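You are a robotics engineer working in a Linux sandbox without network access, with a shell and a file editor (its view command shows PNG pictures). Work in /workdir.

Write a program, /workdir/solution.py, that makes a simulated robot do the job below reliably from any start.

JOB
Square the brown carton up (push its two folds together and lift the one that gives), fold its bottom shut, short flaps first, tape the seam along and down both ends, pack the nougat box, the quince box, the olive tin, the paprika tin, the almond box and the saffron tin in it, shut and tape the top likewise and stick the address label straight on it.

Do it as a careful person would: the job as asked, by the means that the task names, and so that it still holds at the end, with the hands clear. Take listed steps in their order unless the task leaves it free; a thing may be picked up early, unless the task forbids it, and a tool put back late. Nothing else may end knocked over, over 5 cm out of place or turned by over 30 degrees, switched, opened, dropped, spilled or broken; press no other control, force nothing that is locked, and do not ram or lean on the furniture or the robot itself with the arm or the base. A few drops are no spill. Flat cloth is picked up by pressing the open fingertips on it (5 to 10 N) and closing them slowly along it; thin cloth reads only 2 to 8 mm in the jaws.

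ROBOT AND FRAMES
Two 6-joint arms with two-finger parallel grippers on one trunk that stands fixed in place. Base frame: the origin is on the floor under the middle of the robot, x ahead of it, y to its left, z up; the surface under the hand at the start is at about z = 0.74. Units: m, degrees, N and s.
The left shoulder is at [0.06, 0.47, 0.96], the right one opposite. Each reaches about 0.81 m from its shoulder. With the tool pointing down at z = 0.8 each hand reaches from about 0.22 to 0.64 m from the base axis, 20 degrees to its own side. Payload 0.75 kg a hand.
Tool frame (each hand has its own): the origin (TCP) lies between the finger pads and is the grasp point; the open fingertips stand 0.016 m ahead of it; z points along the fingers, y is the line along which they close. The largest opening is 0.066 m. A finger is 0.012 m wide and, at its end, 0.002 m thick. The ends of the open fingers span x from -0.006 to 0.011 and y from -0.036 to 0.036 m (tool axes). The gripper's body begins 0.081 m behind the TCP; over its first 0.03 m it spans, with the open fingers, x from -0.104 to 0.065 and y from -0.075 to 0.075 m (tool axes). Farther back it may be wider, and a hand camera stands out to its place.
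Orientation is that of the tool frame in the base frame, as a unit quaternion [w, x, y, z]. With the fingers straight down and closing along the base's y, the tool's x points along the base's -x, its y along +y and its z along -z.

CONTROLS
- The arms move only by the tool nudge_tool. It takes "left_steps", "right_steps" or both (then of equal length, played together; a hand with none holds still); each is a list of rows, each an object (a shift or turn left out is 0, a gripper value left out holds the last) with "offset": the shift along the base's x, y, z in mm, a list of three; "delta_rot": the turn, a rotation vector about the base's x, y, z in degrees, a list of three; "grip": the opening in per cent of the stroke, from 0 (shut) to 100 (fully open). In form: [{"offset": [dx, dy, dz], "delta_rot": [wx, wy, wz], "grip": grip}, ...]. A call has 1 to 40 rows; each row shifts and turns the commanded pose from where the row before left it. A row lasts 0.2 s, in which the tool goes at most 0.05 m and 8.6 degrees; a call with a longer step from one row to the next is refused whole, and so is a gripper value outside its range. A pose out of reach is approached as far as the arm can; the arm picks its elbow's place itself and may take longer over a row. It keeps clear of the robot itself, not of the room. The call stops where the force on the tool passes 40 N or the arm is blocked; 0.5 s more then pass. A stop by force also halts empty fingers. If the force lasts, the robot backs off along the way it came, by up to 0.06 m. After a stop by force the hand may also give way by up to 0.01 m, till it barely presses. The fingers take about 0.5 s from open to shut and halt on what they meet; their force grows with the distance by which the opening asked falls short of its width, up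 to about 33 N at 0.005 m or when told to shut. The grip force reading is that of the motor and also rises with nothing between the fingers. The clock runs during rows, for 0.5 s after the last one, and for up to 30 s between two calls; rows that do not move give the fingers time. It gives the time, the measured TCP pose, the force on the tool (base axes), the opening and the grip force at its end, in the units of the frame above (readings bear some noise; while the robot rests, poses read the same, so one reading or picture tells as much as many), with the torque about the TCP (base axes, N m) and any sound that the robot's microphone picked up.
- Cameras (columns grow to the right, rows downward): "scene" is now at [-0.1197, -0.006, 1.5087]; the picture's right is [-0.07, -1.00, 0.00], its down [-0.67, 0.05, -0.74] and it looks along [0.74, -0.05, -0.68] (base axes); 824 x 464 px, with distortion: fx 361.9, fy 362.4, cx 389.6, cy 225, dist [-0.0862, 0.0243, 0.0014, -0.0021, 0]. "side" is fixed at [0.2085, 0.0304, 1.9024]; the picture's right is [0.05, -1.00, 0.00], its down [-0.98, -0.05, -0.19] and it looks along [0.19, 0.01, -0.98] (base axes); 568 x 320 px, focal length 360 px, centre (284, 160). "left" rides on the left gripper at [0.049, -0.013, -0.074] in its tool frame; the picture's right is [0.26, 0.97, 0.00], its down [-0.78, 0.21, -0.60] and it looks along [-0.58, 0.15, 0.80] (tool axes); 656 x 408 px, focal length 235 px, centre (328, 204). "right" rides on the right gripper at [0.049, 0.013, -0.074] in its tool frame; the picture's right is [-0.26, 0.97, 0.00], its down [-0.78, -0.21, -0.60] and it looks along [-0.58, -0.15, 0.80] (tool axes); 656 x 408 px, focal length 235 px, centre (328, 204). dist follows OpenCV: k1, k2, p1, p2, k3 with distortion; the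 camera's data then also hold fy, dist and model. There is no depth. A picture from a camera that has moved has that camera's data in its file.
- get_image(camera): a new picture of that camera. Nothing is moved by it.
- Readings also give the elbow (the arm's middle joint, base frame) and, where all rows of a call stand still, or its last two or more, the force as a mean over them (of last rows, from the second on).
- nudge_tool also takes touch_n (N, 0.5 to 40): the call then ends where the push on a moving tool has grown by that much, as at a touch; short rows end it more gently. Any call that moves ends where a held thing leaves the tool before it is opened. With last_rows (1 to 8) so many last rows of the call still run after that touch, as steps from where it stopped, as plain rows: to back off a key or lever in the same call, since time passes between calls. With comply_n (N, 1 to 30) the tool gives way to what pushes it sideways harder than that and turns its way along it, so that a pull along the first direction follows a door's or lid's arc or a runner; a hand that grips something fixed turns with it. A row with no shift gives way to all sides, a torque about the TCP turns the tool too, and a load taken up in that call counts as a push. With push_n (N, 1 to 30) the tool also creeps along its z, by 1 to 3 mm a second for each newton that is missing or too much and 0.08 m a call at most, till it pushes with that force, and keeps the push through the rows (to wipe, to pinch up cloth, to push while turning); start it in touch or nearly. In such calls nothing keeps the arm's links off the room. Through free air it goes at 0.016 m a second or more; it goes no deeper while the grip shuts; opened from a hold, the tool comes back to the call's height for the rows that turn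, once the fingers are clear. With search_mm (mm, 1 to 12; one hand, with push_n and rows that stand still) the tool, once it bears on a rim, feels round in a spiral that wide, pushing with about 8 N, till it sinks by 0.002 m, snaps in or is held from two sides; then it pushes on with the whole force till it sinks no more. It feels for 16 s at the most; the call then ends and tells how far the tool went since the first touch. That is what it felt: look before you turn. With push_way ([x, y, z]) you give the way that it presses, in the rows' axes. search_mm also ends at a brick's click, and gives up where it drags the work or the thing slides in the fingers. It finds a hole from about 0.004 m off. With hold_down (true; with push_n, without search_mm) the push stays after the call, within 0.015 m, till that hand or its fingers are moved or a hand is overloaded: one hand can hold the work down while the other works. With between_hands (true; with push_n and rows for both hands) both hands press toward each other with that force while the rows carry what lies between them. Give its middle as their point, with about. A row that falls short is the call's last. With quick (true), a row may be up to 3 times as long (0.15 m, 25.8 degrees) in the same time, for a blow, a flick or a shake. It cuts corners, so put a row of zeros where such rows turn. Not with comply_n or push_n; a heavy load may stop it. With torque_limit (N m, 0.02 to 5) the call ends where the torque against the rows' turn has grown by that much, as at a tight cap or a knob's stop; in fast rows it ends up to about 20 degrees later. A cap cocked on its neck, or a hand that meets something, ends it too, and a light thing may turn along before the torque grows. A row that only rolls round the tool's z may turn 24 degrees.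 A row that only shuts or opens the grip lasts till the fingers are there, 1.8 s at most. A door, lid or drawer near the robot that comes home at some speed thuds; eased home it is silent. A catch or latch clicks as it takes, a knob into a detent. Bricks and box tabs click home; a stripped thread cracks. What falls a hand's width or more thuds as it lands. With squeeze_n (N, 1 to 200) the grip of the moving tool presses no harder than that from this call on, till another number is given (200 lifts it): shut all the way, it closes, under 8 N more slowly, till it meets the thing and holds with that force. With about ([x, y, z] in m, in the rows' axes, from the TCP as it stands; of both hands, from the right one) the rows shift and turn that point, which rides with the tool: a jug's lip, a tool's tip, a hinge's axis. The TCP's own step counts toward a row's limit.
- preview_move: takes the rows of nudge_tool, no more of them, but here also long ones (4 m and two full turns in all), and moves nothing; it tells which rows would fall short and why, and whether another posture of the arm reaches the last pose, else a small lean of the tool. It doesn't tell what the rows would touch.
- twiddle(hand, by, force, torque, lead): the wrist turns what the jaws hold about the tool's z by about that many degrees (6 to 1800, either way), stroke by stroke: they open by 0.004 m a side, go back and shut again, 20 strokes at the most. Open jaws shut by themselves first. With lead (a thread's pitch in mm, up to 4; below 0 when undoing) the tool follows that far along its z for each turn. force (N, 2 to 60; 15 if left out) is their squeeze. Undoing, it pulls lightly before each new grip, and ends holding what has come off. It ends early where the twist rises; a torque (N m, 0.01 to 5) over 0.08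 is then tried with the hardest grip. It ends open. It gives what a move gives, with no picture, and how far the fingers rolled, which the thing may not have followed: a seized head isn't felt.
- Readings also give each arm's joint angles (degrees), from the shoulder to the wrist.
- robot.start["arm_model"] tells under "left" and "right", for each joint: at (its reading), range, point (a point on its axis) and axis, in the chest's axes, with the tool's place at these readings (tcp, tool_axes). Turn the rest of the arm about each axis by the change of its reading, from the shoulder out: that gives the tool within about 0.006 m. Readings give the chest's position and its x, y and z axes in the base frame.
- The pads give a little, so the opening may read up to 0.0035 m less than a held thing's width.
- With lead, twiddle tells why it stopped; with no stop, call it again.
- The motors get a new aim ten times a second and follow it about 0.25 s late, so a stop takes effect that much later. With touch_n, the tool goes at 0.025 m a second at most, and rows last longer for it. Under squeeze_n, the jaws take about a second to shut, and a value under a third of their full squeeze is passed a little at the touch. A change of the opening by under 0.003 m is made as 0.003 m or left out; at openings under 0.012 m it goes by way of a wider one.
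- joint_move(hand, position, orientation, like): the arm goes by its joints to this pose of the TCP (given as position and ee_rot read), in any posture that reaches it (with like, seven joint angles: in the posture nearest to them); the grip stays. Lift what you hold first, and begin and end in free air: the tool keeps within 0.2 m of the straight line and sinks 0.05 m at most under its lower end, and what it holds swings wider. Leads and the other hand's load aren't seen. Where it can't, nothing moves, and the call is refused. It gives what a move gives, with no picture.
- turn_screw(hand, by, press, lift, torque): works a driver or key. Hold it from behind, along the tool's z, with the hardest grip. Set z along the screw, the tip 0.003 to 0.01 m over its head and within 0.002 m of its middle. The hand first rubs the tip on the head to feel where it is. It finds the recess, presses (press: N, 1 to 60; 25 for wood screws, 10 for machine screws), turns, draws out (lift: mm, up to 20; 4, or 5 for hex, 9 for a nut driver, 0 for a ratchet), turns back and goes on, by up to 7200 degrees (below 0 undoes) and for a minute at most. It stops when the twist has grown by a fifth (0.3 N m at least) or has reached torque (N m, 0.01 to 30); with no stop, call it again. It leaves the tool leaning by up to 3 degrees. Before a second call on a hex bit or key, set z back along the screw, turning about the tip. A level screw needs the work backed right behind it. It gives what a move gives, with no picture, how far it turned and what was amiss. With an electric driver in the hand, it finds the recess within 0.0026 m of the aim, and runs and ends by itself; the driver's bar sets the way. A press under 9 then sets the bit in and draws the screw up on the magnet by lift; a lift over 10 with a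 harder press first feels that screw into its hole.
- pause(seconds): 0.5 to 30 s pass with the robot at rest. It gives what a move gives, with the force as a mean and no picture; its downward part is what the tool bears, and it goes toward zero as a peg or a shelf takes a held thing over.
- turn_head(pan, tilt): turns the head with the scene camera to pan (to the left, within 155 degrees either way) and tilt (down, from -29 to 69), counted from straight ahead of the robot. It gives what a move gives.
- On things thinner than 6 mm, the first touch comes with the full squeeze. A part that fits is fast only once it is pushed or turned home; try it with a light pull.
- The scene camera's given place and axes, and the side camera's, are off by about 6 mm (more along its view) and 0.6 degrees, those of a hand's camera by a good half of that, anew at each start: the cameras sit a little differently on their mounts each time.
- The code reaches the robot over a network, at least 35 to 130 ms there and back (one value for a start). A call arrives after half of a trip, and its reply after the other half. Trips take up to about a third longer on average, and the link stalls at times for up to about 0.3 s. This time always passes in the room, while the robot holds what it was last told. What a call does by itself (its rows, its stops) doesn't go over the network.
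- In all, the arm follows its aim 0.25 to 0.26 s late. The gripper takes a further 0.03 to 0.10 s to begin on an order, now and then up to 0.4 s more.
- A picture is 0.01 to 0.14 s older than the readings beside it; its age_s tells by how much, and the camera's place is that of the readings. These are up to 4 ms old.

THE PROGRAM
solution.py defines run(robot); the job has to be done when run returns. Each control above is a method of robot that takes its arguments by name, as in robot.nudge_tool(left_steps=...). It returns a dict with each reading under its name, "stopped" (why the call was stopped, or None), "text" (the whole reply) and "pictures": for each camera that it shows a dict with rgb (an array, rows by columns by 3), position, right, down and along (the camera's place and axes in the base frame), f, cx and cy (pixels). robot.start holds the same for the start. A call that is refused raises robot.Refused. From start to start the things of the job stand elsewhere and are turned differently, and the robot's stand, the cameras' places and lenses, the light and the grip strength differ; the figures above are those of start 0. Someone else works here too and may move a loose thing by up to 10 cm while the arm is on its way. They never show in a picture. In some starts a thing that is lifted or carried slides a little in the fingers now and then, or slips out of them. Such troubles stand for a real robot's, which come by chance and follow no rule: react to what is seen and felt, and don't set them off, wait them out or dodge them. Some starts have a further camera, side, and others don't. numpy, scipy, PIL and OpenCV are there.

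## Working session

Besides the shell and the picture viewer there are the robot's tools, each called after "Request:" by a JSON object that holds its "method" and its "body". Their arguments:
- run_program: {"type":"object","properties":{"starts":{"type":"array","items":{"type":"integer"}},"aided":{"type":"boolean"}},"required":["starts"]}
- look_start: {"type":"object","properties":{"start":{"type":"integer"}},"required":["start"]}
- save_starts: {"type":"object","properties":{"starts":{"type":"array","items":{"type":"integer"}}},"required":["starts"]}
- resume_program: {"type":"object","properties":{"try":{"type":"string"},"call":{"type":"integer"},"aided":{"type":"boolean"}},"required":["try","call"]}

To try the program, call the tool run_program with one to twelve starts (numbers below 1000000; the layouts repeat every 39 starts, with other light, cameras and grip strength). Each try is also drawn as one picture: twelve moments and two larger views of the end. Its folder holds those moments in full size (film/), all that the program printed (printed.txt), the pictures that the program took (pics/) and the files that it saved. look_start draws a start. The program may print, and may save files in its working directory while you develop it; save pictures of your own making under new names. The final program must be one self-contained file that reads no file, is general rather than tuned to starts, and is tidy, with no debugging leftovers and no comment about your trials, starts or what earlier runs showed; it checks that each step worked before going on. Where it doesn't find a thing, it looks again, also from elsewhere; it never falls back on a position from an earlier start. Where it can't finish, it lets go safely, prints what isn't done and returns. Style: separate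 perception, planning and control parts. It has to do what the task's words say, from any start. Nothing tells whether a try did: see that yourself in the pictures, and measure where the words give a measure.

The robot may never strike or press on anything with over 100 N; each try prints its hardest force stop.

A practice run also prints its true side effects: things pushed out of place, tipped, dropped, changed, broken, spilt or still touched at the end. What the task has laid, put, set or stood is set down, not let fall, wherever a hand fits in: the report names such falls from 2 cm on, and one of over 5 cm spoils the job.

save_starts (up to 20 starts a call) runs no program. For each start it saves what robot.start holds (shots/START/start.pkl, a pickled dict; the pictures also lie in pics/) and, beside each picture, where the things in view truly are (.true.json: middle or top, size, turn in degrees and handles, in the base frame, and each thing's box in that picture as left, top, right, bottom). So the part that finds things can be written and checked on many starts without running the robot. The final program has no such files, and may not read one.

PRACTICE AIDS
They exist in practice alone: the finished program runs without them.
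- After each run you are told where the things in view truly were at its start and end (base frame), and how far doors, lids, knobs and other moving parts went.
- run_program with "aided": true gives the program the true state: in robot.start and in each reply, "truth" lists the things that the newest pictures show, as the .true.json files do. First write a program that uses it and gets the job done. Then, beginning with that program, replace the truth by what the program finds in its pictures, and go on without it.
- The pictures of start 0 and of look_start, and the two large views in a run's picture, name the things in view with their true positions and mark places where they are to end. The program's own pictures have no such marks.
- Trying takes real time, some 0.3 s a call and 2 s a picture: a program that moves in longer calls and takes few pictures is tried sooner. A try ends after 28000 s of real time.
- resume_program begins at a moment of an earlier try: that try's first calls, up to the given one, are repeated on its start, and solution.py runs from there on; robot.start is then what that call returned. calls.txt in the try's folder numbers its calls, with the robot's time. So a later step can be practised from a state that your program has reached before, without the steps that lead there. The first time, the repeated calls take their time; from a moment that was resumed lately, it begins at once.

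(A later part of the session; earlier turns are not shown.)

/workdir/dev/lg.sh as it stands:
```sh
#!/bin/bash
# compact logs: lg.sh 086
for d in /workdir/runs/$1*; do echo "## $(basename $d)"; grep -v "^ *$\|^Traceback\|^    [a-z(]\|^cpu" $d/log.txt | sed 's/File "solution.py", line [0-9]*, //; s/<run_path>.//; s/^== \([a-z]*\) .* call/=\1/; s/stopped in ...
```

Request:
{"method": "run_program", "body": {"starts": [172,179,197,226,227,228,229,195,196,199,231,233], "aided": true}}

```text
start 172: the program ran to its end; ended at 1989 s after 1032 calls; force stops 0; side effects: none; picture: runs/113_start172/film.png
truly, at the start (base frame, m): brown carton middle [0.449, 0.137, 0.742], turned -103.0 degrees; nougat box middle [0.313, 0.413, 0.762], turned 88.0 degrees; brown carton inside top [0.408, 0.147, 0.813], turned -103.0 degrees; quince box middle [0.391, 0.359, 0.767], turned 88.0 degrees; olive tin middle [0.395, 0.463, 0.765], turned 88.0 degrees; paprika tin middle [0.471, 0.346, 0.77], turned 88.0 degrees; almond box middle [0.474, 0.46, 0.768], turned 88.0 degrees; saffron tin middle [0.537, 0.401, 0.762], turned 88.0 degrees; address label middle [0.395, -0.37, 0.815], turned -122.0 degrees; brown carton back bottom flap middle [0.335, 0.021, 0.751], turned to 0.0 degrees (shut 90.0, open 0.0); brown carton back wall middle [0.417, 0.001, 0.751], turned to 178.0 degrees (shut 90.0, open 0.0); brown carton front bottom flap middle [0.368, 0.157, 0.742], turned to 0.0 degrees (shut 90.0, open 0.0); brown carton left bottom flap middle [0.38, 0.19, 0.748], turned to 0.0 degrees (shut 90.0, open 0.0); brown carton back top flap middle [0.498, -0.018, 0.751], turned to 0.0 degrees (shut 90.0, open 0.0); brown carton left wall middle [0.457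, 0.171, 0.748], turned to 2.0 degrees (shut 90.0, open 0.0); goods board middle [0.413, 0.41, 0.745], turned 88.0 degrees
truly, at the end (base frame, m): brown carton middle [0.351, 0.033, 0.79], turned 29.0 degrees; nougat box middle [0.442, -0.007, 0.759], turned 118.0 degrees; quince box middle [0.402, -0.053, 0.76], turned -61.0 degrees; olive tin middle [0.326, -0.044, 0.762], turned 118.0 degrees; paprika tin middle [0.375, 0.0, 0.763], turned 118.0 degrees; almond box middle [0.404, -0.055, 0.795], turned 120.0 degrees; saffron tin middle [0.376, 0.0, 0.795], turned 120.0 degrees; address label middle [0.409, -0.061, 0.84], turned -62.0 degrees; label feeder middle [0.428, -0.39, 0.777], turned -122.0 degrees; goods board middle [0.413, 0.41, 0.745], turned 88.0 degrees; green tape gun middle [0.418, -0.232, 0.769], turned 15.0 degrees
truly, parts that move: brown carton back bottom flap turns from 90 (shut) to 0 (open) degrees: 0 at the start, -8.5 to 90.7 on the way, 90 at the end; brown carton back wall turns from 90 (shut) to 0 (open) degrees: 178 at the start, 45 to 178 on the way, 90.5 at the end; brown carton front bottom flap turns from 90 (shut) to 0 (open) degrees: 0 at the start, -1.3 to 90.7 on the way, 90 at the end; brown carton left bottom flap turns from 90 (shut) to 0 (open) degrees: 0 at the start, 0 to 138.9 on the way, 89.7 at the end; brown carton back top flap turns from 90 (shut) to 0 (open) degrees: 0 at the start, -126.4 to 90.8 on the way, 90.3 at the end; brown carton left wall turns from 90 (shut) to 0 (open) degrees: 2 at the start, 2 to 135 on the way, 89.5 at the end; brown carton front top flap turns from 90 (shut) to 0 (open) degrees: 0 at the start, -126.2 to 90.7 on the way, 90.3 at the end; brown carton left top flap turns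 from 90 (shut) to 0 (open) degrees: 0 at the start, -0.3 to 139 on the way, 90 at the end

start 179: the program ran to its end; ended at 1147 s after 564 calls; force stops 0; side effects: none; picture: runs/113_start179/film.png
truly, at the start (base frame, m): brown carton middle [0.396, 0.055, 0.742], turned -116.0 degrees; nougat box middle [0.408, 0.34, 0.762], turned 89.0 degrees; brown carton inside top [0.358, 0.073, 0.813], turned -116.0 degrees; quince box middle [0.487, 0.286, 0.767], turned 89.0 degrees; olive tin middle [0.49, 0.39, 0.765], turned 89.0 degrees; paprika tin middle [0.567, 0.274, 0.77], turned 89.0 degrees; almond box middle [0.57, 0.388, 0.768], turned 89.0 degrees; saffron tin middle [0.632, 0.33, 0.762], turned 89.0 degrees; address label middle [0.487, -0.419, 0.815], turned -86.0 degrees; brown carton back wall middle [0.334, -0.071, 0.751], turned to 178.0 degrees (shut 90.0, open 0.0); brown carton back bottom flap middle [0.259, -0.034, 0.751], turned to 0.0 degrees (shut 90.0, open 0.0); brown carton back top flap middle [0.41, -0.108, 0.751], turned to 0.0 degrees (shut 90.0, open 0.0); brown carton left wall middle [0.411, 0.086, 0.748], turned to 2.0 degrees (shut 90.0, open 0.0); brown carton front bottom flap middle [0.321, 0.091, 0.742], turned to 0.0 degrees (shut 90.0, open 0.0); brown carton front top flap middle [0.471, 0.018, 0.742], turned to 0.0 degrees (shut 90.0, open 0.0); brown carton left bottom flap middle [0.34, 0.121, 0.748], turned to 0.0 degrees (shut 90.0, open 0.0)
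truly, at the end (base frame, m): brown carton middle [0.345, 0.034, 0.79], turned 29.0 degrees; nougat box middle [0.434, -0.007, 0.759], turned -63.0 degrees; brown carton inside top [0.379, -0.029, 0.748], turned 29.0 degrees; quince box middle [0.394, -0.052, 0.76], turned -64.0 degrees; olive tin middle [0.316, -0.037, 0.762], turned -64.0 degrees; paprika tin middle [0.365, 0.002, 0.763], turned 117.0 degrees; almond box middle [0.394, -0.05, 0.795], turned 119.0 degrees; saffron tin middle [0.362, 0.004, 0.795], turned 115.0 degrees; address label middle [0.396, -0.062, 0.841], turned -61.0 degrees; label feeder middle [0.525, -0.417, 0.777], turned -86.0 degrees; green tape gun middle [0.435, -0.257, 0.769], turned -3.0 degrees; goods board middle [0.508, 0.337, 0.745], turned 89.0 degrees
truly, parts that move: brown carton back wall turns from 90 (shut) to 0 (open) degrees: 178 at the start, 45 to 178 on the way, 90.3 at the end; brown carton back bottom flap turns from 90 (shut) to 0 (open) degrees: 0 at the start, -10.5 to 90.7 on the way, 90 at the end; brown carton back top flap turns from 90 (shut) to 0 (open) degrees: 0 at the start, -125 to 90.6 on the way, 90.5 at the end; brown carton left wall turns from 90 (shut) to 0 (open) degrees: 2 at the start, 2 to 135 on the way, 89.7 at the end; brown carton front bottom flap turns from 90 (shut) to 0 (open) degrees: 0 at the start, -1.5 to 90.6 on the way, 90 at the end; brown carton front top flap turns from 90 (shut) to 0 (open) degrees: 0 at the start, -124.2 to 90.6 on the way, 90.5 at the end; brown carton left bottom flap turns from 90 (shut) to 0 (open) degrees: 0 at the start, 0 to 140.2 on the way, 89.7 at the end; brown carton left top flap turns from 90 (shut) to 0 (open) degrees: 0 at the start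, 0 to 139.1 on the way, 92.4 at the end

start 197: the program ran to its end; ended at 1222 s after 644 calls; force stops 0; side effects: none; picture: runs/113_start197/film.png
truly, at the start (base frame, m): brown carton middle [0.413, 0.015, 0.742], turned -89.0 degrees; nougat box middle [0.337, 0.191, 0.762], turned 178.0 degrees; brown carton inside top [0.371, 0.014, 0.814], turned -89.0 degrees; quince box middle [0.393, 0.269, 0.767], turned 178.0 degrees; olive tin middle [0.289, 0.273, 0.765], turned 178.0 degrees; paprika tin middle [0.406, 0.348, 0.77], turned 178.0 degrees; almond box middle [0.292, 0.353, 0.768], turned 178.0 degrees; saffron tin middle [0.352, 0.415, 0.762], turned 178.0 degrees; address label middle [0.346, -0.504, 0.815], turned -83.0 degrees; goods board middle [0.341, 0.291, 0.745], turned 178.0 degrees; brown carton back bottom flap middle [0.332, -0.127, 0.751], turned to 0.0 degrees (shut 90.0, open 0.0); brown carton front bottom flap middle [0.329, 0.013, 0.742], turned to -0.0 degrees (shut 90.0, open 0.0); brown carton left bottom flap middle [0.333, 0.048, 0.748], turned to 0.0 degrees (shut 90.0, open 0.0); brown carton back wall middle [0.416, -0.125, 0.751], turned to 178.0 degrees (shut 90.0, open 0.0); brown carton left wall middle [0.412, 0.05, 0.748], turned to 2.0 degrees (shut 90.0, open 0.0); brown carton back top flap middle [0.5, -0.123, 0.751], turned to 0.0 degrees (shut 90.0, open 0.0)
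truly, at the end (base frame, m): brown carton middle [0.328, 0.021, 0.79], turned 35.0 degrees; nougat box middle [0.421, -0.01, 0.759], turned 125.0 degrees; brown carton inside top [0.37, -0.038, 0.748], turned 35.0 degrees; quince box middle [0.386, -0.063, 0.76], turned 124.0 degrees; olive tin middle [0.312, -0.052, 0.762], turned 125.0 degrees; paprika tin middle [0.352, -0.01, 0.763], turned 126.0 degrees; almond box middle [0.384, -0.057, 0.795], turned -55.0 degrees; saffron tin middle [0.351, -0.004, 0.795], turned -54.0 degrees; address label middle [0.388, -0.064, 0.84], turned -52.0 degrees; label feeder middle [0.383, -0.499, 0.777], turned -83.0 degrees; green tape gun middle [0.375, -0.288, 0.769], turned -13.0 degrees; goods board middle [0.341, 0.291, 0.745], turned 178.0 degrees
truly, parts that move: brown carton back bottom flap turns from 90 (shut) to 0 (open) degrees: 0 at the start, -10.2 to 90.8 on the way, 90 at the end; brown carton front bottom flap turns from 90 (shut) to 0 (open) degrees: -0 at the start, -1.6 to 90.9 on the way, 90 at the end; brown carton left bottom flap turns from 90 (shut) to 0 (open) degrees: 0 at the start, 0 to 141.3 on the way, 89.7 at the end; brown carton back wall turns from 90 (shut) to 0 (open) degrees: 178 at the start, 45 to 178 on the way, 90.3 at the end; brown carton left wall turns from 90 (shut) to 0 (open) degrees: 2 at the start, 2 to 135 on the way, 89.7 at the end; brown carton back top flap turns from 90 (shut) to 0 (open) degrees: 0 at the start, -128.6 to 90.8 on the way, 90.6 at the end; brown carton left top flap turns from 90 (shut) to 0 (open) degrees: 0 at the start, -0.4 to 139.5 on the way, 93.8 at the end; brown carton front top flap turns from 90 (shut) to 0 (open) degrees: -0 at the start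, -125.4 to 90.7 on the way, 90.6 at the end

start 226: the program ran to its end; ended at 1127 s after 566 calls; force stops 0; side effects: none; picture: runs/113_start226/film.png
truly, at the start (base frame, m): nougat box middle [0.519, 0.29, 0.762], turned -114.0 degrees; brown carton inside top [0.307, 0.055, 0.813], turned -96.0 degrees; quince box middle [0.467, 0.37, 0.767], turned -114.0 degrees; olive tin middle [0.425, 0.275, 0.765], turned -114.0 degrees; paprika tin middle [0.397, 0.411, 0.77], turned -114.0 degrees; almond box middle [0.352, 0.307, 0.768], turned -114.0 degrees; saffron tin middle [0.316, 0.384, 0.762], turned -114.0 degrees; address label middle [0.436, -0.511, 0.815], turned -53.0 degrees; brown carton back bottom flap middle [0.25, -0.08, 0.751], turned to 0.0 degrees (shut 90.0, open 0.0); brown carton back wall middle [0.333, -0.089, 0.751], turned to 178.0 degrees (shut 90.0, open 0.0); brown carton front bottom flap middle [0.265, 0.059, 0.742], turned to 0.0 degrees (shut 90.0, open 0.0); brown carton left bottom flap middle [0.273, 0.094, 0.748], turned to 0.0 degrees (shut 90.0, open 0.0); brown carton left wall middle [0.352, 0.085, 0.748], turned to 2.0 degrees (shut 90.0, open 0.0); brown carton back top flap middle [0.417, -0.098, 0.751], turned to 0.0 degrees (shut 90.0, open 0.0); brown carton front top flap middle [0.432, 0.041, 0.742], turned to 0.0 degrees (shut 90.0, open 0.0); goods board middle [0.428, 0.33, 0.745], turned -114.0 degrees
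truly, at the end (base frame, m): brown carton middle [0.334, 0.033, 0.79], turned 33.0 degrees; nougat box middle [0.425, 0.002, 0.759], turned 123.0 degrees; quince box middle [0.391, -0.047, 0.76], turned 121.0 degrees; olive tin middle [0.312, -0.041, 0.762], turned -57.0 degrees; paprika tin middle [0.356, 0.006, 0.763], turned -58.0 degrees; almond box middle [0.386, -0.049, 0.795], turned 123.0 degrees; saffron tin middle [0.356, 0.002, 0.795], turned -57.0 degrees; address label middle [0.399, -0.055, 0.84], turned -58.0 degrees; label feeder middle [0.467, -0.488, 0.777], turned -53.0 degrees; goods board middle [0.428, 0.33, 0.745], turned -114.0 degrees; green tape gun middle [0.456, -0.281, 0.769], turned -4.0 degrees
truly, parts that move: brown carton back bottom flap turns from 90 (shut) to 0 (open) degrees: 0 at the start, -10.3 to 90.5 on the way, 90 at the end; brown carton back wall turns from 90 (shut) to 0 (open) degrees: 178 at the start, 45 to 178 on the way, 90.5 at the end; brown carton front bottom flap turns from 90 (shut) to 0 (open) degrees: 0 at the start, -2 to 90.5 on the way, 90 at the end; brown carton left bottom flap turns from 90 (shut) to 0 (open) degrees: 0 at the start, 0 to 140.9 on the way, 89.7 at the end; brown carton left wall turns from 90 (shut) to 0 (open) degrees: 2 at the start, 2 to 135 on the way, 89.5 at the end; brown carton back top flap turns from 90 (shut) to 0 (open) degrees: 0 at the start, -126.1 to 90.6 on the way, 90.5 at the end; brown carton front top flap turns from 90 (shut) to 0 (open) degrees: 0 at the start, -125.5 to 90.6 on the way, 90.5 at the end; brown carton left top flap turns from 90 (shut) to 0 (open) degrees: 0 at the start, 0 to 139.3 on the way, 92.3 at the end

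start 227: the program ran to its end; ended at 1003 s after 521 calls; force stops 1, the hardest at 40 N; side effects: none; picture: runs/113_start227/film.png
truly, at the start (base frame, m): brown carton middle [0.479, 0.063, 0.742], turned -112.0 degrees; nougat box middle [0.426, 0.433, 0.762], turned 61.0 degrees; brown carton inside top [0.44, 0.078, 0.813], turned -112.0 degrees; quince box middle [0.471, 0.349, 0.767], turned 61.0 degrees; olive tin middle [0.521, 0.44, 0.765], turned 61.0 degrees; paprika tin middle [0.537, 0.302, 0.77], turned 61.0 degrees; almond box middle [0.591, 0.402, 0.768], turned 61.0 degrees; saffron tin middle [0.62, 0.321, 0.762], turned 61.0 degrees; address label middle [0.469, -0.522, 0.815], turned -60.0 degrees; goods board middle [0.514, 0.385, 0.745], turned 61.0 degrees; brown carton back bottom flap middle [0.349, -0.036, 0.751], turned to 0.0 degrees (shut 90.0, open 0.0); brown carton back wall middle [0.427, -0.067, 0.751], turned to 178.0 degrees (shut 90.0, open 0.0); brown carton left bottom flap middle [0.418, 0.125, 0.748], turned to 0.0 degrees (shut 90.0, open 0.0); brown carton left wall middle [0.492, 0.095, 0.748], turned to 2.0 degrees (shut 90.0, open 0.0); brown carton front bottom flap middle [0.401, 0.094, 0.742], turned to 0.0 degrees (shut 90.0, open 0.0); brown carton back top flap middle [0.505, -0.098, 0.751], turned to 0.0 degrees (shut 90.0, open 0.0)
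truly, at the end (base frame, m): brown carton middle [0.339, 0.029, 0.79], turned 35.0 degrees; nougat box middle [0.432, -0.002, 0.759], turned -57.0 degrees; quince box middle [0.396, -0.05, 0.761], turned -56.0 degrees; olive tin middle [0.318, -0.044, 0.762], turned -52.0 degrees; paprika tin middle [0.362, 0.0, 0.763], turned 122.0 degrees; almond box middle [0.397, -0.049, 0.795], turned 125.0 degrees; saffron tin middle [0.36, 0.003, 0.795], turned -55.0 degrees; address label middle [0.469, -0.522, 0.815], turned -60.0 degrees; label feeder middle [0.502, -0.503, 0.777], turned -60.0 degrees; green tape gun middle [0.451, -0.327, 0.769], turned -1.0 degrees; goods board middle [0.514, 0.385, 0.745], turned 61.0 degrees
truly, parts that move: brown carton back bottom flap turns from 90 (shut) to 0 (open) degrees: 0 at the start, -9.5 to 90.6 on the way, 90 at the end; brown carton back wall turns from 90 (shut) to 0 (open) degrees: 178 at the start, 45 to 178 on the way, 90.2 at the end; brown carton left bottom flap turns from 90 (shut) to 0 (open) degrees: 0 at the start, 0 to 139.6 on the way, 89.7 at the end; brown carton left wall turns from 90 (shut) to 0 (open) degrees: 2 at the start, 2 to 135 on the way, 89.8 at the end; brown carton front bottom flap turns from 90 (shut) to 0 (open) degrees: 0 at the start, -1.5 to 90.6 on the way, 90 at the end; brown carton back top flap turns from 90 (shut) to 0 (open) degrees: 0 at the start, -126.5 to 90.6 on the way, 90.4 at the end; brown carton left top flap turns from 90 (shut) to 0 (open) degrees: 0 at the start, 0 to 139.8 on the way, 90.8 at the end; brown carton front top flap turns from 90 (shut) to 0 (open) degrees: 0 at the start, -123.1 to 90.6 on the way, 90.4 at the end

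start 228: the program ran to its end; ended at 1090 s after 571 calls; force stops 0; side effects: none; picture: runs/113_start228/film.png
truly, at the start (base frame, m): brown carton middle [0.389, 0.029, 0.742], turned -66.0 degrees; nougat box middle [0.495, 0.336, 0.762], turned -74.0 degrees; brown carton inside top [0.351, 0.012, 0.813], turned -66.0 degrees; quince box middle [0.404, 0.365, 0.767], turned -74.0 degrees; olive tin middle [0.432, 0.264, 0.765], turned -74.0 degrees; paprika tin middle [0.324, 0.353, 0.77], turned -74.0 degrees; almond box middle [0.355, 0.243, 0.768], turned -74.0 degrees; saffron tin middle [0.278, 0.281, 0.762], turned -74.0 degrees; address label middle [0.429, -0.508, 0.815], turned -92.0 degrees; goods board middle [0.399, 0.309, 0.745], turned -74.0 degrees; brown carton left top flap middle [0.448, 0.094, 0.748], turned to 0.0 degrees (shut 90.0, open 0.0); brown carton left bottom flap middle [0.302, 0.029, 0.748], turned to 0.0 degrees (shut 90.0, open 0.0); brown carton front bottom flap middle [0.313, -0.005, 0.742], turned to 0.0 degrees (shut 90.0, open 0.0); brown carton left wall middle [0.375, 0.061, 0.748], turned to 2.0 degrees (shut 90.0, open 0.0); brown carton front top flap middle [0.466, 0.063, 0.742], turned to 0.0 degrees (shut 90.0, open 0.0); brown carton back bottom flap middle [0.369, -0.133, 0.751], turned to 0.0 degrees (shut 90.0, open 0.0)
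truly, at the end (base frame, m): brown carton middle [0.342, 0.028, 0.79], turned 29.0 degrees; nougat box middle [0.431, -0.011, 0.759], turned -62.0 degrees; brown carton inside top [0.377, -0.034, 0.748], turned 29.0 degrees; quince box middle [0.392, -0.056, 0.76], turned 117.0 degrees; olive tin middle [0.316, -0.047, 0.762], turned -63.0 degrees; paprika tin middle [0.362, -0.002, 0.763], turned -61.0 degrees; almond box middle [0.389, -0.056, 0.795], turned 118.0 degrees; saffron tin middle [0.359, 0.002, 0.795], turned 119.0 degrees; address label middle [0.392, -0.058, 0.84], turned -52.0 degrees; label feeder middle [0.468, -0.509, 0.777], turned -92.0 degrees; green tape gun middle [0.411, -0.321, 0.769], turned 7.0 degrees; goods board middle [0.399, 0.309, 0.745], turned -74.0 degrees
truly, parts that move: brown carton left top flap turns from 90 (shut) to 0 (open) degrees: 0 at the start, 0 to 139.2 on the way, 92.3 at the end; brown carton left bottom flap turns from 90 (shut) to 0 (open) degrees: 0 at the start, 0 to 142 on the way, 89.7 at the end; brown carton front bottom flap turns from 90 (shut) to 0 (open) degrees: 0 at the start, -0.7 to 90.4 on the way, 90 at the end; brown carton left wall turns from 90 (shut) to 0 (open) degrees: 2 at the start, 2 to 135 on the way, 89.4 at the end; brown carton front top flap turns from 90 (shut) to 0 (open) degrees: 0 at the start, -123.1 to 90.6 on the way, 90.5 at the end; brown carton back bottom flap turns from 90 (shut) to 0 (open) degrees: 0 at the start, -9.5 to 90.4 on the way, 90 at the end; brown carton back wall turns from 90 (shut) to 0 (open) degrees: 178 at the start, 45 to 178 on the way, 90.6 at the end; brown carton back top flap turns from 90 (shut) to 0 (open) degrees: 0 at the start, -125.3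 to 90.6 on the way, 90.5 at the end

start 229: the program ran to its end; ended at 1219 s after 629 calls; force stops 0; side effects: none; picture: runs/113_start229/film.png
truly, at the start (base frame, m): brown carton middle [0.412, 0.083, 0.742], turned -61.0 degrees; nougat box middle [0.474, 0.361, 0.762], turned 111.0 degrees; brown carton inside top [0.375, 0.063, 0.813], turned -61.0 degrees; quince box middle [0.567, 0.341, 0.767], turned 111.0 degrees; olive tin middle [0.53, 0.438, 0.765], turned 111.0 degrees; paprika tin middle [0.645, 0.36, 0.77], turned 111.0 degrees; almond box middle [0.604, 0.466, 0.768], turned 111.0 degrees; saffron tin middle [0.685, 0.436, 0.762], turned 111.0 degrees; address label middle [0.463, -0.441, 0.815], turned -64.0 degrees; goods board middle [0.567, 0.396, 0.745], turned 111.0 degrees; brown carton left bottom flap middle [0.325, 0.075, 0.748], turned to 0.0 degrees (shut 90.0, open 0.0); brown carton front bottom flap middle [0.339, 0.043, 0.742], turned to 0.0 degrees (shut 90.0, open 0.0); brown carton back bottom flap middle [0.405, -0.08, 0.751], turned to 0.0 degrees (shut 90.0, open 0.0); brown carton left top flap middle [0.466, 0.152, 0.748], turned to 0.0 degrees (shut 90.0, open 0.0); brown carton left wall middle [0.396, 0.114, 0.748], turned to 2.0 degrees (shut 90.0, open 0.0); brown carton back wall middle [0.479, -0.04, 0.751], turned to 178.0 degrees (shut 90.0, open 0.0)
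truly, at the end (base frame, m): brown carton middle [0.314, 0.043, 0.79], turned 33.0 degrees; nougat box middle [0.407, 0.011, 0.759], turned -56.0 degrees; brown carton inside top [0.353, -0.017, 0.748], turned 33.0 degrees; quince box middle [0.369, -0.041, 0.76], turned 123.0 degrees; olive tin middle [0.294, -0.031, 0.762], turned -57.0 degrees; paprika tin middle [0.334, 0.015, 0.763], turned 123.0 degrees; almond box middle [0.367, -0.039, 0.795], turned -58.0 degrees; saffron tin middle [0.334, 0.012, 0.795], turned 122.0 degrees; address label middle [0.373, -0.043, 0.841], turned -56.0 degrees; label feeder middle [0.497, -0.425, 0.777], turned -64.0 degrees; goods board middle [0.567, 0.396, 0.745], turned 111.0 degrees; green tape gun middle [0.464, -0.243, 0.769], turned -3.0 degrees
truly, parts that move: brown carton left bottom flap turns from 90 (shut) to 0 (open) degrees: 0 at the start, 0 to 143.4 on the way, 89.7 at the end; brown carton front bottom flap turns from 90 (shut) to 0 (open) degrees: 0 at the start, -1.5 to 90.5 on the way, 90 at the end; brown carton back bottom flap turns from 90 (shut) to 0 (open) degrees: 0 at the start, -9.1 to 90.5 on the way, 90 at the end; brown carton left top flap turns from 90 (shut) to 0 (open) degrees: 0 at the start, 0 to 139.5 on the way, 92.3 at the end; brown carton left wall turns from 90 (shut) to 0 (open) degrees: 2 at the start, 2 to 135 on the way, 90.2 at the end; brown carton back wall turns from 90 (shut) to 0 (open) degrees: 178 at the start, 45 to 178 on the way, 89.8 at the end; brown carton front top flap turns from 90 (shut) to 0 (open) degrees: 0 at the start, -121.8 to 90.6 on the way, 90.5 at the end; brown carton back top flap turns from 90 (shut) to 0 (open) degrees: 0 at the start,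 -127.8 to 90.6 on the way, 90.5 at the end

start 195: the program ran to its end; ended at 1437 s after 712 calls; force stops 0; side effects: none; picture: runs/113_start195/film.png
truly, at the start (base frame, m): brown carton middle [0.407, 0.093, 0.742], turned -74.0 degrees; nougat box middle [0.468, 0.385, 0.762], turned 109.0 degrees; brown carton inside top [0.366, 0.081, 0.813], turned -74.0 degrees; quince box middle [0.56, 0.362, 0.767], turned 109.0 degrees; olive tin middle [0.526, 0.46, 0.765], turned 109.0 degrees; paprika tin middle [0.639, 0.378, 0.77], turned 109.0 degrees; almond box middle [0.602, 0.486, 0.768], turned 109.0 degrees; saffron tin middle [0.681, 0.452, 0.762], turned 109.0 degrees; address label middle [0.487, -0.44, 0.815], turned -65.0 degrees; brown carton back bottom flap middle [0.365, -0.065, 0.751], turned to 0.0 degrees (shut 90.0, open 0.0); brown carton front bottom flap middle [0.326, 0.069, 0.742], turned to 0.0 degrees (shut 90.0, open 0.0); brown carton left bottom flap middle [0.32, 0.104, 0.748], turned to 0.0 degrees (shut 90.0, open 0.0); brown carton back wall middle [0.446, -0.042, 0.751], turned to 178.0 degrees (shut 90.0, open 0.0); brown carton left wall middle [0.397, 0.126, 0.748], turned to 2.0 degrees (shut 90.0, open 0.0); brown carton left top flap middle [0.473, 0.149, 0.748], turned to 0.0 degrees (shut 90.0, open 0.0); brown carton back top flap middle [0.526, -0.018, 0.751], turned to 0.0 degrees (shut 90.0, open 0.0)
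truly, at the end (base frame, m): brown carton middle [0.321, 0.046, 0.79], turned 33.0 degrees; nougat box middle [0.41, 0.014, 0.759], turned -59.0 degrees; brown carton inside top [0.359, -0.014, 0.748], turned 33.0 degrees; quince box middle [0.375, -0.04, 0.76], turned 123.0 degrees; olive tin middle [0.301, -0.028, 0.762], turned -56.0 degrees; paprika tin middle [0.342, 0.016, 0.763], turned 122.0 degrees; almond box middle [0.374, -0.039, 0.795], turned 123.0 degrees; saffron tin middle [0.339, 0.016, 0.795], turned 125.0 degrees; address label middle [0.382, -0.044, 0.84], turned -59.0 degrees; label feeder middle [0.522, -0.424, 0.777], turned -65.0 degrees; goods board middle [0.562, 0.417, 0.745], turned 109.0 degrees; green tape gun middle [0.45, -0.242, 0.769], turned 9.0 degrees
truly, parts that move: brown carton back bottom flap turns from 90 (shut) to 0 (open) degrees: 0 at the start, -9.9 to 90.7 on the way, 90 at the end; brown carton front bottom flap turns from 90 (shut) to 0 (open) degrees: 0 at the start, -1.6 to 90.7 on the way, 90 at the end; brown carton left bottom flap turns from 90 (shut) to 0 (open) degrees: 0 at the start, 0 to 140.3 on the way, 89.7 at the end; brown carton back wall turns from 90 (shut) to 0 (open) degrees: 178 at the start, 45 to 178 on the way, 90.4 at the end; brown carton left wall turns from 90 (shut) to 0 (open) degrees: 2 at the start, 2 to 135 on the way, 89.6 at the end; brown carton left top flap turns from 90 (shut) to 0 (open) degrees: 0 at the start, 0 to 139.2 on the way, 93 at the end; brown carton back top flap turns from 90 (shut) to 0 (open) degrees: 0 at the start, -127.8 to 90.7 on the way, 90.6 at the end; brown carton front top flap turns from 90 (shut) to 0 (open) degrees: 0 at the start, -122.4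 to 90.7 on the way, 90.5 at the end

start 196: the program ran to its end; ended at 1093 s after 558 calls; force stops 0; side effects: none; picture: runs/113_start196/film.png
truly, at the start (base frame, m): brown carton middle [0.471, 0.047, 0.742], turned -118.0 degrees; nougat box middle [0.57, 0.378, 0.762], turned -73.0 degrees; brown carton inside top [0.434, 0.067, 0.813], turned -118.0 degrees; quince box middle [0.478, 0.404, 0.767], turned -73.0 degrees; olive tin middle [0.509, 0.305, 0.765], turned -73.0 degrees; paprika tin middle [0.399, 0.39, 0.77], turned -73.0 degrees; almond box middle [0.432, 0.281, 0.768], turned -73.0 degrees; saffron tin middle [0.354, 0.317, 0.762], turned -73.0 degrees; address label middle [0.423, -0.495, 0.815], turned -110.0 degrees; brown carton back bottom flap middle [0.332, -0.037, 0.751], turned to 0.0 degrees (shut 90.0, open 0.0); brown carton back wall middle [0.406, -0.076, 0.751], turned to 178.0 degrees (shut 90.0, open 0.0); goods board middle [0.474, 0.349, 0.745], turned -73.0 degrees; brown carton front bottom flap middle [0.397, 0.086, 0.742], turned to 0.0 degrees (shut 90.0, open 0.0); brown carton back top flap middle [0.48, -0.116, 0.751], turned to 0.0 degrees (shut 90.0, open 0.0); brown carton left bottom flap middle [0.417, 0.116, 0.748], turned to 0.0 degrees (shut 90.0, open 0.0); brown carton left wall middle [0.488, 0.078, 0.748], turned to 2.0 degrees (shut 90.0, open 0.0)
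truly, at the end (base frame, m): brown carton middle [0.312, 0.042, 0.79], turned 34.0 degrees; nougat box middle [0.404, 0.017, 0.759], turned 123.0 degrees; brown carton inside top [0.353, -0.018, 0.748], turned 34.0 degrees; quince box middle [0.369, -0.034, 0.76], turned 122.0 degrees; olive tin middle [0.292, -0.033, 0.762], turned -56.0 degrees; paprika tin middle [0.337, 0.014, 0.763], turned -59.0 degrees; almond box middle [0.367, -0.036, 0.795], turned 124.0 degrees; saffron tin middle [0.335, 0.015, 0.795], turned 125.0 degrees; address label middle [0.374, -0.046, 0.84], turned -56.0 degrees; label feeder middle [0.458, -0.508, 0.777], turned -110.0 degrees; goods board middle [0.474, 0.349, 0.745], turned -73.0 degrees; green tape gun middle [0.466, -0.301, 0.769], turned 3.0 degrees
truly, parts that move: brown carton back bottom flap turns from 90 (shut) to 0 (open) degrees: 0 at the start, -9.9 to 90.7 on the way, 90 at the end; brown carton back wall turns from 90 (shut) to 0 (open) degrees: 178 at the start, 45 to 178 on the way, 90.4 at the end; brown carton front bottom flap turns from 90 (shut) to 0 (open) degrees: 0 at the start, -1.3 to 90.7 on the way, 90 at the end; brown carton back top flap turns from 90 (shut) to 0 (open) degrees: 0 at the start, -122.9 to 90.8 on the way, 90.7 at the end; brown carton left bottom flap turns from 90 (shut) to 0 (open) degrees: 0 at the start, 0 to 140.8 on the way, 89.7 at the end; brown carton left wall turns from 90 (shut) to 0 (open) degrees: 2 at the start, 2 to 135 on the way, 89.6 at the end; brown carton front top flap turns from 90 (shut) to 0 (open) degrees: 0 at the start, -124.1 to 90.8 on the way, 90.7 at the end; brown carton left top flap turns from 90 (shut) to 0 (open) degrees: 0 at the start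, 0 to 139.5 on the way, 94.8 at the end

start 199: the program ran to its end; ended at 1106 s after 556 calls; force stops 0; side effects: none; picture: runs/113_start199/film.png
truly, at the start (base frame, m): brown carton middle [0.457, -0.043, 0.742], turned -86.0 degrees; nougat box middle [0.488, 0.174, 0.762], turned -157.0 degrees; brown carton inside top [0.415, -0.046, 0.813], turned -86.0 degrees; quince box middle [0.505, 0.267, 0.767], turned -157.0 degrees; olive tin middle [0.41, 0.227, 0.765], turned -157.0 degrees; paprika tin middle [0.484, 0.345, 0.77], turned -157.0 degrees; almond box middle [0.379, 0.301, 0.768], turned -157.0 degrees; saffron tin middle [0.407, 0.382, 0.762], turned -157.0 degrees; address label middle [0.416, -0.535, 0.815], turned -108.0 degrees; goods board middle [0.45, 0.266, 0.745], turned -157.0 degrees; brown carton left bottom flap middle [0.374, -0.013, 0.748], turned to 0.0 degrees (shut 90.0, open 0.0); brown carton front bottom flap middle [0.373, -0.049, 0.742], turned to 0.0 degrees (shut 90.0, open 0.0); brown carton back bottom flap middle [0.382, -0.188, 0.751], turned to 0.0 degrees (shut 90.0, open 0.0); brown carton left wall middle [0.454, -0.008, 0.748], turned to 2.0 degrees (shut 90.0, open 0.0); brown carton back wall middle [0.466, -0.183, 0.751], turned to 178.0 degrees (shut 90.0, open 0.0); brown carton left top flap middle [0.534, -0.003, 0.748], turned to 0.0 degrees (shut 90.0, open 0.0)
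truly, at the end (base frame, m): brown carton middle [0.306, 0.013, 0.79], turned 38.0 degrees; nougat box middle [0.397, -0.012, 0.759], turned 127.0 degrees; quince box middle [0.367, -0.063, 0.76], turned 126.0 degrees; olive tin middle [0.289, -0.062, 0.762], turned -52.0 degrees; paprika tin middle [0.327, -0.012, 0.763], turned 129.0 degrees; almond box middle [0.364, -0.062, 0.795], turned -52.0 degrees; saffron tin middle [0.323, -0.011, 0.795], turned -52.0 degrees; address label middle [0.374, -0.074, 0.84], turned -59.0 degrees; label feeder middle [0.452, -0.546, 0.777], turned -108.0 degrees; green tape gun middle [0.459, -0.352, 0.769], turned -4.0 degrees; goods board middle [0.45, 0.266, 0.745], turned -157.0 degrees; brown carton left top flap middle [0.294, -0.087, 0.833], turned to 92.5 degrees (shut 90.0, open 0.0)
truly, parts that move: brown carton left bottom flap turns from 90 (shut) to 0 (open) degrees: 0 at the start, 0 to 144.7 on the way, 89.7 at the end; brown carton front bottom flap turns from 90 (shut) to 0 (open) degrees: 0 at the start, -1.5 to 90.6 on the way, 90 at the end; brown carton back bottom flap turns from 90 (shut) to 0 (open) degrees: 0 at the start, -10.1 to 90.6 on the way, 90 at the end; brown carton left wall turns from 90 (shut) to 0 (open) degrees: 2 at the start, 2 to 135 on the way, 90.1 at the end; brown carton back wall turns from 90 (shut) to 0 (open) degrees: 178 at the start, 45 to 178 on the way, 89.9 at the end; brown carton left top flap turns from 90 (shut) to 0 (open) degrees: 0 at the start, 0 to 139.2 on the way, 92.5 at the end; brown carton front top flap turns from 90 (shut) to 0 (open) degrees: 0 at the start, -121.7 to 90.6 on the way, 90.5 at the end; brown carton back top flap turns from 90 (shut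) to 0 (open) degrees: 0 at the start, -126.2 to 90.6 on the way, 90.5 at the end

start 231: the program ran to its end; ended at 1254 s after 647 calls; force stops 0; side effects: none; picture: runs/113_start231/film.png
truly, at the start (base frame, m): brown carton middle [0.437, -0.027, 0.742], turned -87.0 degrees; nougat box middle [0.559, 0.32, 0.762], turned -57.0 degrees; brown carton inside top [0.394, -0.029, 0.813], turned -87.0 degrees; quince box middle [0.463, 0.319, 0.767], turned -57.0 degrees; olive tin middle [0.52, 0.232, 0.765], turned -57.0 degrees; paprika tin middle [0.391, 0.284, 0.77], turned -57.0 degrees; almond box middle [0.453, 0.188, 0.768], turned -57.0 degrees; saffron tin middle [0.369, 0.201, 0.762], turned -57.0 degrees; address label middle [0.453, -0.55, 0.815], turned -75.0 degrees; goods board middle [0.475, 0.265, 0.745], turned -57.0 degrees; brown carton left bottom flap middle [0.355, 0.005, 0.748], turned to 0.0 degrees (shut 90.0, open 0.0); brown carton front bottom flap middle [0.353, -0.031, 0.742], turned to 0.0 degrees (shut 90.0, open 0.0); brown carton back bottom flap middle [0.359, -0.17, 0.751], turned to 0.0 degrees (shut 90.0, open 0.0); brown carton left wall middle [0.435, 0.008, 0.748], turned to 2.0 degrees (shut 90.0, open 0.0); brown carton back wall middle [0.443, -0.167, 0.751], turned to 178.0 degrees (shut 90.0, open 0.0); brown carton left top flap middle [0.515, 0.012, 0.748], turned to 0.0 degrees (shut 90.0, open 0.0)
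truly, at the end (base frame, m): brown carton middle [0.346, 0.032, 0.79], turned 29.0 degrees; nougat box middle [0.437, -0.008, 0.759], turned -62.0 degrees; brown carton inside top [0.381, -0.031, 0.748], turned 29.0 degrees; quince box middle [0.394, -0.056, 0.76], turned 118.0 degrees; olive tin middle [0.321, -0.042, 0.762], turned -68.0 degrees; paprika tin middle [0.364, 0.004, 0.763], turned 121.0 degrees; almond box middle [0.395, -0.055, 0.795], turned -62.0 degrees; address label middle [0.403, -0.062, 0.84], turned -62.0 degrees; label feeder middle [0.489, -0.54, 0.777], turned -75.0 degrees; green tape gun middle [0.464, -0.353, 0.769], turned 11.0 degrees; goods board middle [0.475, 0.265, 0.745], turned -57.0 degrees
truly, parts that move: brown carton left bottom flap turns from 90 (shut) to 0 (open) degrees: 0 at the start, 0 to 142.8 on the way, 89.7 at the end; brown carton front bottom flap turns from 90 (shut) to 0 (open) degrees: 0 at the start, -1.6 to 90.5 on the way, 90 at the end; brown carton back bottom flap turns from 90 (shut) to 0 (open) degrees: 0 at the start, -9.5 to 90.5 on the way, 90 at the end; brown carton left wall turns from 90 (shut) to 0 (open) degrees: 2 at the start, 2 to 135 on the way, 89.3 at the end; brown carton back wall turns from 90 (shut) to 0 (open) degrees: 178 at the start, 45 to 178 on the way, 90.7 at the end; brown carton left top flap turns from 90 (shut) to 0 (open) degrees: 0 at the start, 0 to 139 on the way, 92.1 at the end; brown carton front top flap turns from 90 (shut) to 0 (open) degrees: 0 at the start, -123.6 to 90.6 on the way, 90.5 at the end; brown carton back top flap turns from 90 (shut) to 0 (open) degrees: 0 at the start, -127.8 to 90.6 on the way, 90.5 at the end

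start 233: the program ran to its end; ended at 1186 s after 589 calls; force stops 0; side effects: none; picture: runs/113_start233/film.png
truly, at the start (base frame, m): brown carton middle [0.346, 0.182, 0.742], turned -64.0 degrees; nougat box middle [0.376, 0.448, 0.762], turned 84.0 degrees; brown carton inside top [0.308, 0.164, 0.813], turned -64.0 degrees; quince box middle [0.45, 0.388, 0.767], turned 84.0 degrees; olive tin middle [0.461, 0.491, 0.765], turned 84.0 degrees; paprika tin middle [0.529, 0.369, 0.77], turned 84.0 degrees; almond box middle [0.541, 0.483, 0.768], turned 84.0 degrees; saffron tin middle [0.598, 0.419, 0.762], turned 84.0 degrees; address label middle [0.402, -0.481, 0.815], turned -56.0 degrees; brown carton back bottom flap middle [0.331, 0.02, 0.751], turned to 0.0 degrees (shut 90.0, open 0.0); brown carton front bottom flap middle [0.271, 0.146, 0.742], turned to 0.0 degrees (shut 90.0, open 0.0); brown carton back wall middle [0.407, 0.056, 0.751], turned to 178.0 degrees (shut 90.0, open 0.0); brown carton left bottom flap middle [0.259, 0.18, 0.748], turned to 0.0 degrees (shut 90.0, open 0.0); brown carton left wall middle [0.331, 0.214, 0.748], turned to 2.0 degrees (shut 90.0, open 0.0); brown carton back top flap middle [0.482, 0.093, 0.751], turned to 0.0 degrees (shut 90.0, open 0.0); goods board middle [0.476, 0.437, 0.745], turned 84.0 degrees
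truly, at the end (base frame, m): brown carton middle [0.309, 0.047, 0.79], turned 33.0 degrees; nougat box middle [0.398, 0.013, 0.759], turned -57.0 degrees; quince box middle [0.358, -0.032, 0.76], turned 123.0 degrees; olive tin middle [0.282, -0.029, 0.762], turned -60.0 degrees; paprika tin middle [0.328, 0.019, 0.763], turned 123.0 degrees; almond box middle [0.361, -0.037, 0.795], turned -58.0 degrees; saffron tin middle [0.327, 0.014, 0.795], turned 123.0 degrees; address label middle [0.369, -0.045, 0.84], turned -57.0 degrees; label feeder middle [0.433, -0.46, 0.777], turned -56.0 degrees; goods board middle [0.476, 0.437, 0.745], turned 84.0 degrees; green tape gun middle [0.467, -0.247, 0.769], turned 4.0 degrees
truly, parts that move: brown carton back bottom flap turns from 90 (shut) to 0 (open) degrees: 0 at the start, -10.2 to 90.8 on the way, 90 at the end; brown carton front bottom flap turns from 90 (shut) to 0 (open) degrees: 0 at the start, -2.3 to 90.8 on the way, 90 at the end; brown carton back wall turns from 90 (shut) to 0 (open) degrees: 178 at the start, 45 to 178 on the way, 90.1 at the end; brown carton left bottom flap turns from 90 (shut) to 0 (open) degrees: 0 at the start, 0 to 141.2 on the way, 89.7 at the end; brown carton left wall turns from 90 (shut) to 0 (open) degrees: 2 at the start, 2 to 135 on the way, 89.9 at the end; brown carton back top flap turns from 90 (shut) to 0 (open) degrees: 0 at the start, -126.8 to 90.9 on the way, 90.7 at the end; brown carton front top flap turns from 90 (shut) to 0 (open) degrees: 0 at the start, -122.7 to 90.9 on the way, 90.7 at the end; brown carton left top flap turns from 90 (shut) to 0 (open) degrees: 0 at the start, -2.8 to 139.3 on the way, 95.3 at the end
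```

```bash
cd /workdir && dev/lg.sh 113 170 | sed 's/ t[0-9]* *=/ =/g; s/  */ /g' | grep -v "abreast\|span True\|POP \| far \|^flat"
```

```text
## 113_start172
=finding 0 t0 
=squaring 69 t138 
=standing 100 =folding 109 t231 
=taping 216 t462 
 gun 252 al 93 sd 5 up 12 p 46 roll -4 yaw 2 | true al 88 sd -4 up 13 p 44 roll 2 yaw -2 shift [4, 0, -3] turn [1. 0. 2.] w22.3 
 gun 254 al 129 sd -4 up -21 p 36 roll 2 yaw 0 | true al 125 sd -8 up -15 p 33 roll 7 yaw -3 shift [3, 0, -4] turn [1. 0. 3.] w22.3 
 tape 287 on [358, -57] y36 c89.4 [90, 89, 93, 90] !!VISION on [360, -58] y36 c92.1 [90, 68, 90, 89]
 line_up 290 on [358, -57] y36 c89.4 [93, 91, 93, 90] !!VISION on [359, -58] y35 c92.1 [90, 68, 90, 89]
 span_long_flaps 304 on [360, -59] y36 c89.4 [93, 90, 93, 91] !!VISION on [354, -53] y29 c90.6 [90, 90, 90, 90]
 span False [-14, 0] c89.4 90 90
 which 308 on [359, -58] y36 c89.4 [90, 0, 93, 90] !!VISION on [361, -59] y36 c91.4 [90, 35, 90, 33]
 line_up 312 on [359, -58] y36 c89.4 [93, 90, 93, 90] !!VISION on [361, -59] y36 c91.5 [90, 31, 90, 89]
 line_up 321 on [356, -59] y34 c89.4 [93, 90, 93, 90] !!VISION on [358, -60] y34 c91.5 [90, 31, 90, 89]
 tape 403 on [355, -56] y34 c89.4 [90, 89, 92, 90] !!VISION on [356, -57] y34 c91.9 [90, 68, 90, 89]
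 line_up 406 on [355, -57] y34 c89.4 [92, 90, 92, 90] !!VISION on [356, -58] y33 c92.1 [90, 68, 90, 89]
 tape 482 on [355, -56] y34 c89.4 [90, 90, 92, 90] !!VISION on [356, -57] y33 c91.7 [90, 68, 90, 85]
 line_up 485 on [355, -57] y34 c89.4 [92, 90, 92, 90] !!VISION on [356, -57] y33 c91.7 [90, 68, 90, 85]
 gun 537 al 90 sd 5 up 12 p 46 roll -5 yaw 2 | true al 84 sd -5 up 13 p 43 roll 2 yaw -3 shift [7, 0, -2] turn [-0. -4. 1.] w21.8 
 gun 539 al 130 sd 0 up -25 p 37 roll 0 yaw 0 | true al 125 sd -10 up -21 p 34 roll 7 yaw -3 shift [8, 0, -3] turn [-0. -4. -1.] w21.8 
 gun 541 al 130 sd 1 up -25 p 36 roll -1 yaw 1 | true al 125 sd -10 up -18 p 33 roll 7 yaw -3 shift [6, 0, -3] turn [-0. -4. -1.] w21.8 
 gun 543 al 130 sd 1 up -23 p 36 roll 0 yaw -0 | true al 126 sd -10 up -18 p 33 roll 8 yaw -4 shift [7, 0, -2] turn [ 0. -4. -2.] w22.1 
=turning 571 t1087 
=packing 602 t1172 
 paprika tin 669 !!VISION [2, -2, 0] 23 tilt 0
 paprika tin 672 !!VISION [5, 2, 0] 14 tilt 0
 dropped 676 paprika tin True [50, 36, 40] [421, 365, 770] true ([418, 366, 770], 0)
 !700 t1353 send 5 (left hand): the held thing left the tool; the commanded p [-2.1, -0.2, 0.6] [-0.4, 0.9, 0.2]
 almond box 702 !!VISION [6, 4, 0] 0 tilt 0
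 dropped 706 almond box True [60, 40, 36] [477, 460, 768] true ([474, 460, 768], 0)
 !713 t1376 send 5 (left hand): the held thing left the tool; the commanded p [-0.3, 0.7, -1.3] [-0.1, -0.3, 0.8]
 almond box 716 !!VISION [6, 11, 0] 1 tilt 0
 dropped 720 almond box True [60, 40, 36] [478, 440, 768] true ([475, 441, 768], 0)
=folding 751 t1445 
=taping 825 t1646 
 !837 t1662 send 4 (right hand): the held thing left the tool; the commanded [-2.9, 3.9, 5.2] [0.1, 0.1, 0.5]
 gun 885 al 77 sd -12 up 12 p 45 roll 1 yaw 0 | true al 91 sd -3 up 13 p 45 roll 2 yaw -2 shift [8, 0, -5] turn [ 0. -1. 2.] w22.1 
 gun 887 al 134 sd 1 up -20 p 36 roll 2 yaw 0 | true al 142 sd 5 up -19 p 35 roll 3 yaw -2 shift [9, 0, -3] turn [ 0. -1. 1.] w22.1 
 line_up 921 up [384, -29] y28 c90.4 [90, 90, 90, 90] !!VISION up [385, -30] y28 c92.7 [90, 72, 90, 89]
 gun 973 al 127 sd -3 up -16 p 34 roll 2 yaw -1 | true al 134 sd 1 up -17 p 34 roll 3 yaw -2 shift [-1, 0, -3] turn [2. 2. 3.] w22.5 
=sticking 1002 =putting 1032 == end call 1032 t1989 
## 113_start179
=finding 0 t0 
=squaring 45 t95 
=standing 76 t165 
 which 85 on [404, 8] y-95 c85.4 [1, -1, 0, 0] d [1, 2] 0.1 0.2
=folding 85 t186 
=taping 144 t318 
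 gun 178 al 36 sd 6 up 12 p 56 roll -3 yaw 1 | true al 34 sd -3 up 13 p 56 roll 0 yaw -1 shift [5, 0, 1] turn [ 1. -3. 1.] w21.8 
=turning 213 t427 
=packing 244 t512 
 !283 t588 send 5 (left hand): the held thing left the tool; the commanded p [0.5, -1.2, -1.6] [0.6, 0.6, -0.5]
 dropped 291 quince box True [66, 46, 34] [493, 293, 767] true ([492, 293, 767], 0)
=folding 379 t761 
=taping 453 t964 
=sticking 520 =putting 564 == end call 564 t1147 
## 113_start195
=finding 0 t0 
=squaring 69 t132 
=standing 100 =folding 109 t225 
=taping 293 t608 
=turning 356 t713 
=packing 386 t804 
 quince box 428 !!VISION [-1, 2, 0] 7 tilt 0
 dropped 435 quince box True [66, 46, 34] [467, 367, 767] true ([468, 366, 767], 0)
=folding 531 t1056 
=taping 611 t1264 
=sticking 676 =putting 712 == end call 712 t1436 
## 113_start196
=finding 0 t0 
=squaring 48 t99 
=standing 79 =folding 88 t187 
=taping 149 t315 
=turning 215 =packing 244 =folding 369 t710 
=taping 451 t914 
=sticking 520 =putting 558 == end call 558 t1093 
## 113_start197
=finding 0 t0 
=squaring 71 t158 
=standing 125 =folding 134 t290 
 which 175 on [324, -7] y29 c87.2 [84, 0, 85, 6] !!VISION on [322, -8] y29 c89.5 [85, 36, 86, 3]
=taping 246 t515 
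=turning 316 =packing 347 t710 
 saffron tin 454 !!VISION [-11, 1, 0] 0 tilt 0
=folding 472 t913 
=taping 522 t1033 
=sticking 586 =putting 620 == end call 644 t1222 
## 113_start199
=finding 0 t0 
=squaring 45 t99 
=standing 83 =folding 92 t204 
=taping 135 t300 
 gun 168 al 41 sd 3 up 12 p 57 roll -1 yaw 1 | true al 35 sd -3 up 12 p 57 roll 1 yaw -2 shift [8, 1, -3] turn [-0. -3. 1.] w21.9 
=turning 199 =packing 230 t481 
 !271 t556 send 5 (left hand): the held thing left the tool; the commanded p [-0.8, -0.3, -1.2] [0.9, 0.0, -0.1]
 quince box 275 !!VISION [5, 0, 0] -7 tilt 0
 dropped 279 quince box True [66, 46, 34] [513, 270, 767] true ([511, 271, 767], 0)
=folding 365 t719 
=taping 442 t924 
=sticking 513 =putting 556 == end call 556 t1106 
## 113_start226
=finding 0 t0 
=squaring 45 t94 
=standing 74 =folding 83 t184 
=taping 158 t358 
=turning 229 =packing 260 t548 
 !322 t660 send 5 (left hand): the held thing left the tool; the commanded p [-0.2, 1.1, -2.6] [0.1, -0.4, -0.5]
 olive tin 326 !!VISION [10, 6, 0] -2 tilt 0
 dropped 330 olive tin True [66, 44, 30] [418, 273, 765] true ([420, 273, 765], 0)
=folding 397 t797 
=taping 463 t954 
 gun 496 al 30 sd -3 up 12 p 54 roll 1 yaw -0 | true al 40 sd 4 up 12 p 57 roll 0 yaw -1 shift [5, 0, -10] turn [0. 2. 1.] w21.6 
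=sticking 530 =putting 566 == end call 566 t1127 
## 113_start227
=finding 0 t0 
=squaring 46 t95 
=standing 76 =folding 85 t182 
=taping 146 t308 
=turning 210 =packing 238 =folding 356 t693 
=taping 405 t811 
 !425 t839 send 3 (right hand): the force on the tool passed its limit at 40 [-3.1, 2.7, 5.2] [1.2, 1.3, -1.7]
 line_up 481 up [377, -27] y35 c90.3 [90, 90, 90, 90] !!VISION up [374, -28] y35 c92.7 [90, 67, 90, 88]
 in work
 in follow
 {h: [push for _, push in s] for h, s in stops.items()}, **options))
 in move
 in joints_along
Failure: the right arm does not reach [0.5 0. 1. ]

## 113_start228
=finding 0 t0 
=squaring 45 t97 
=standing 89 =folding 98 t200 
=taping 175 t371 
=turning 244 =packing 273 t550 
 paprika tin 351 !!VISION [-7, -3, 0] 4 tilt 0
=folding 397 t762 
=taping 462 t914 
=sticking 531 =putting 571 == end call 571 t1089 
## 113_start229
=finding 0 t0 
=squaring 46 t96 
=standing 106 =folding 115 t230 
=taping 237 t488 
=turning 301 =packing 332 t675 
 olive tin 384 !!VISION [30, 30, 0] 0 tilt 0
=folding 464 t901 
=taping 525 t1050 
=sticking 591 =putting 629 == end call 629 t1218 
## 113_start231
=finding 0 t0 
=squaring 46 t94 
=standing 76 =folding 85 t183 
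=taping 233 t491 
=turning 307 =packing 338 =folding 462 t883 
=taping 541 t1083 
=sticking 611 =putting 647 == end call 647 t1253 
## 113_start233
=finding 0 t0 
=squaring 46 t101 
=standing 146 =folding 155 t317 
=taping 217 t452 
=turning 279 t552 
=packing 310 =folding 427 t858 
=taping 487 t1012 
=sticking 554 =putting 589 == end call 589 t1185 
```

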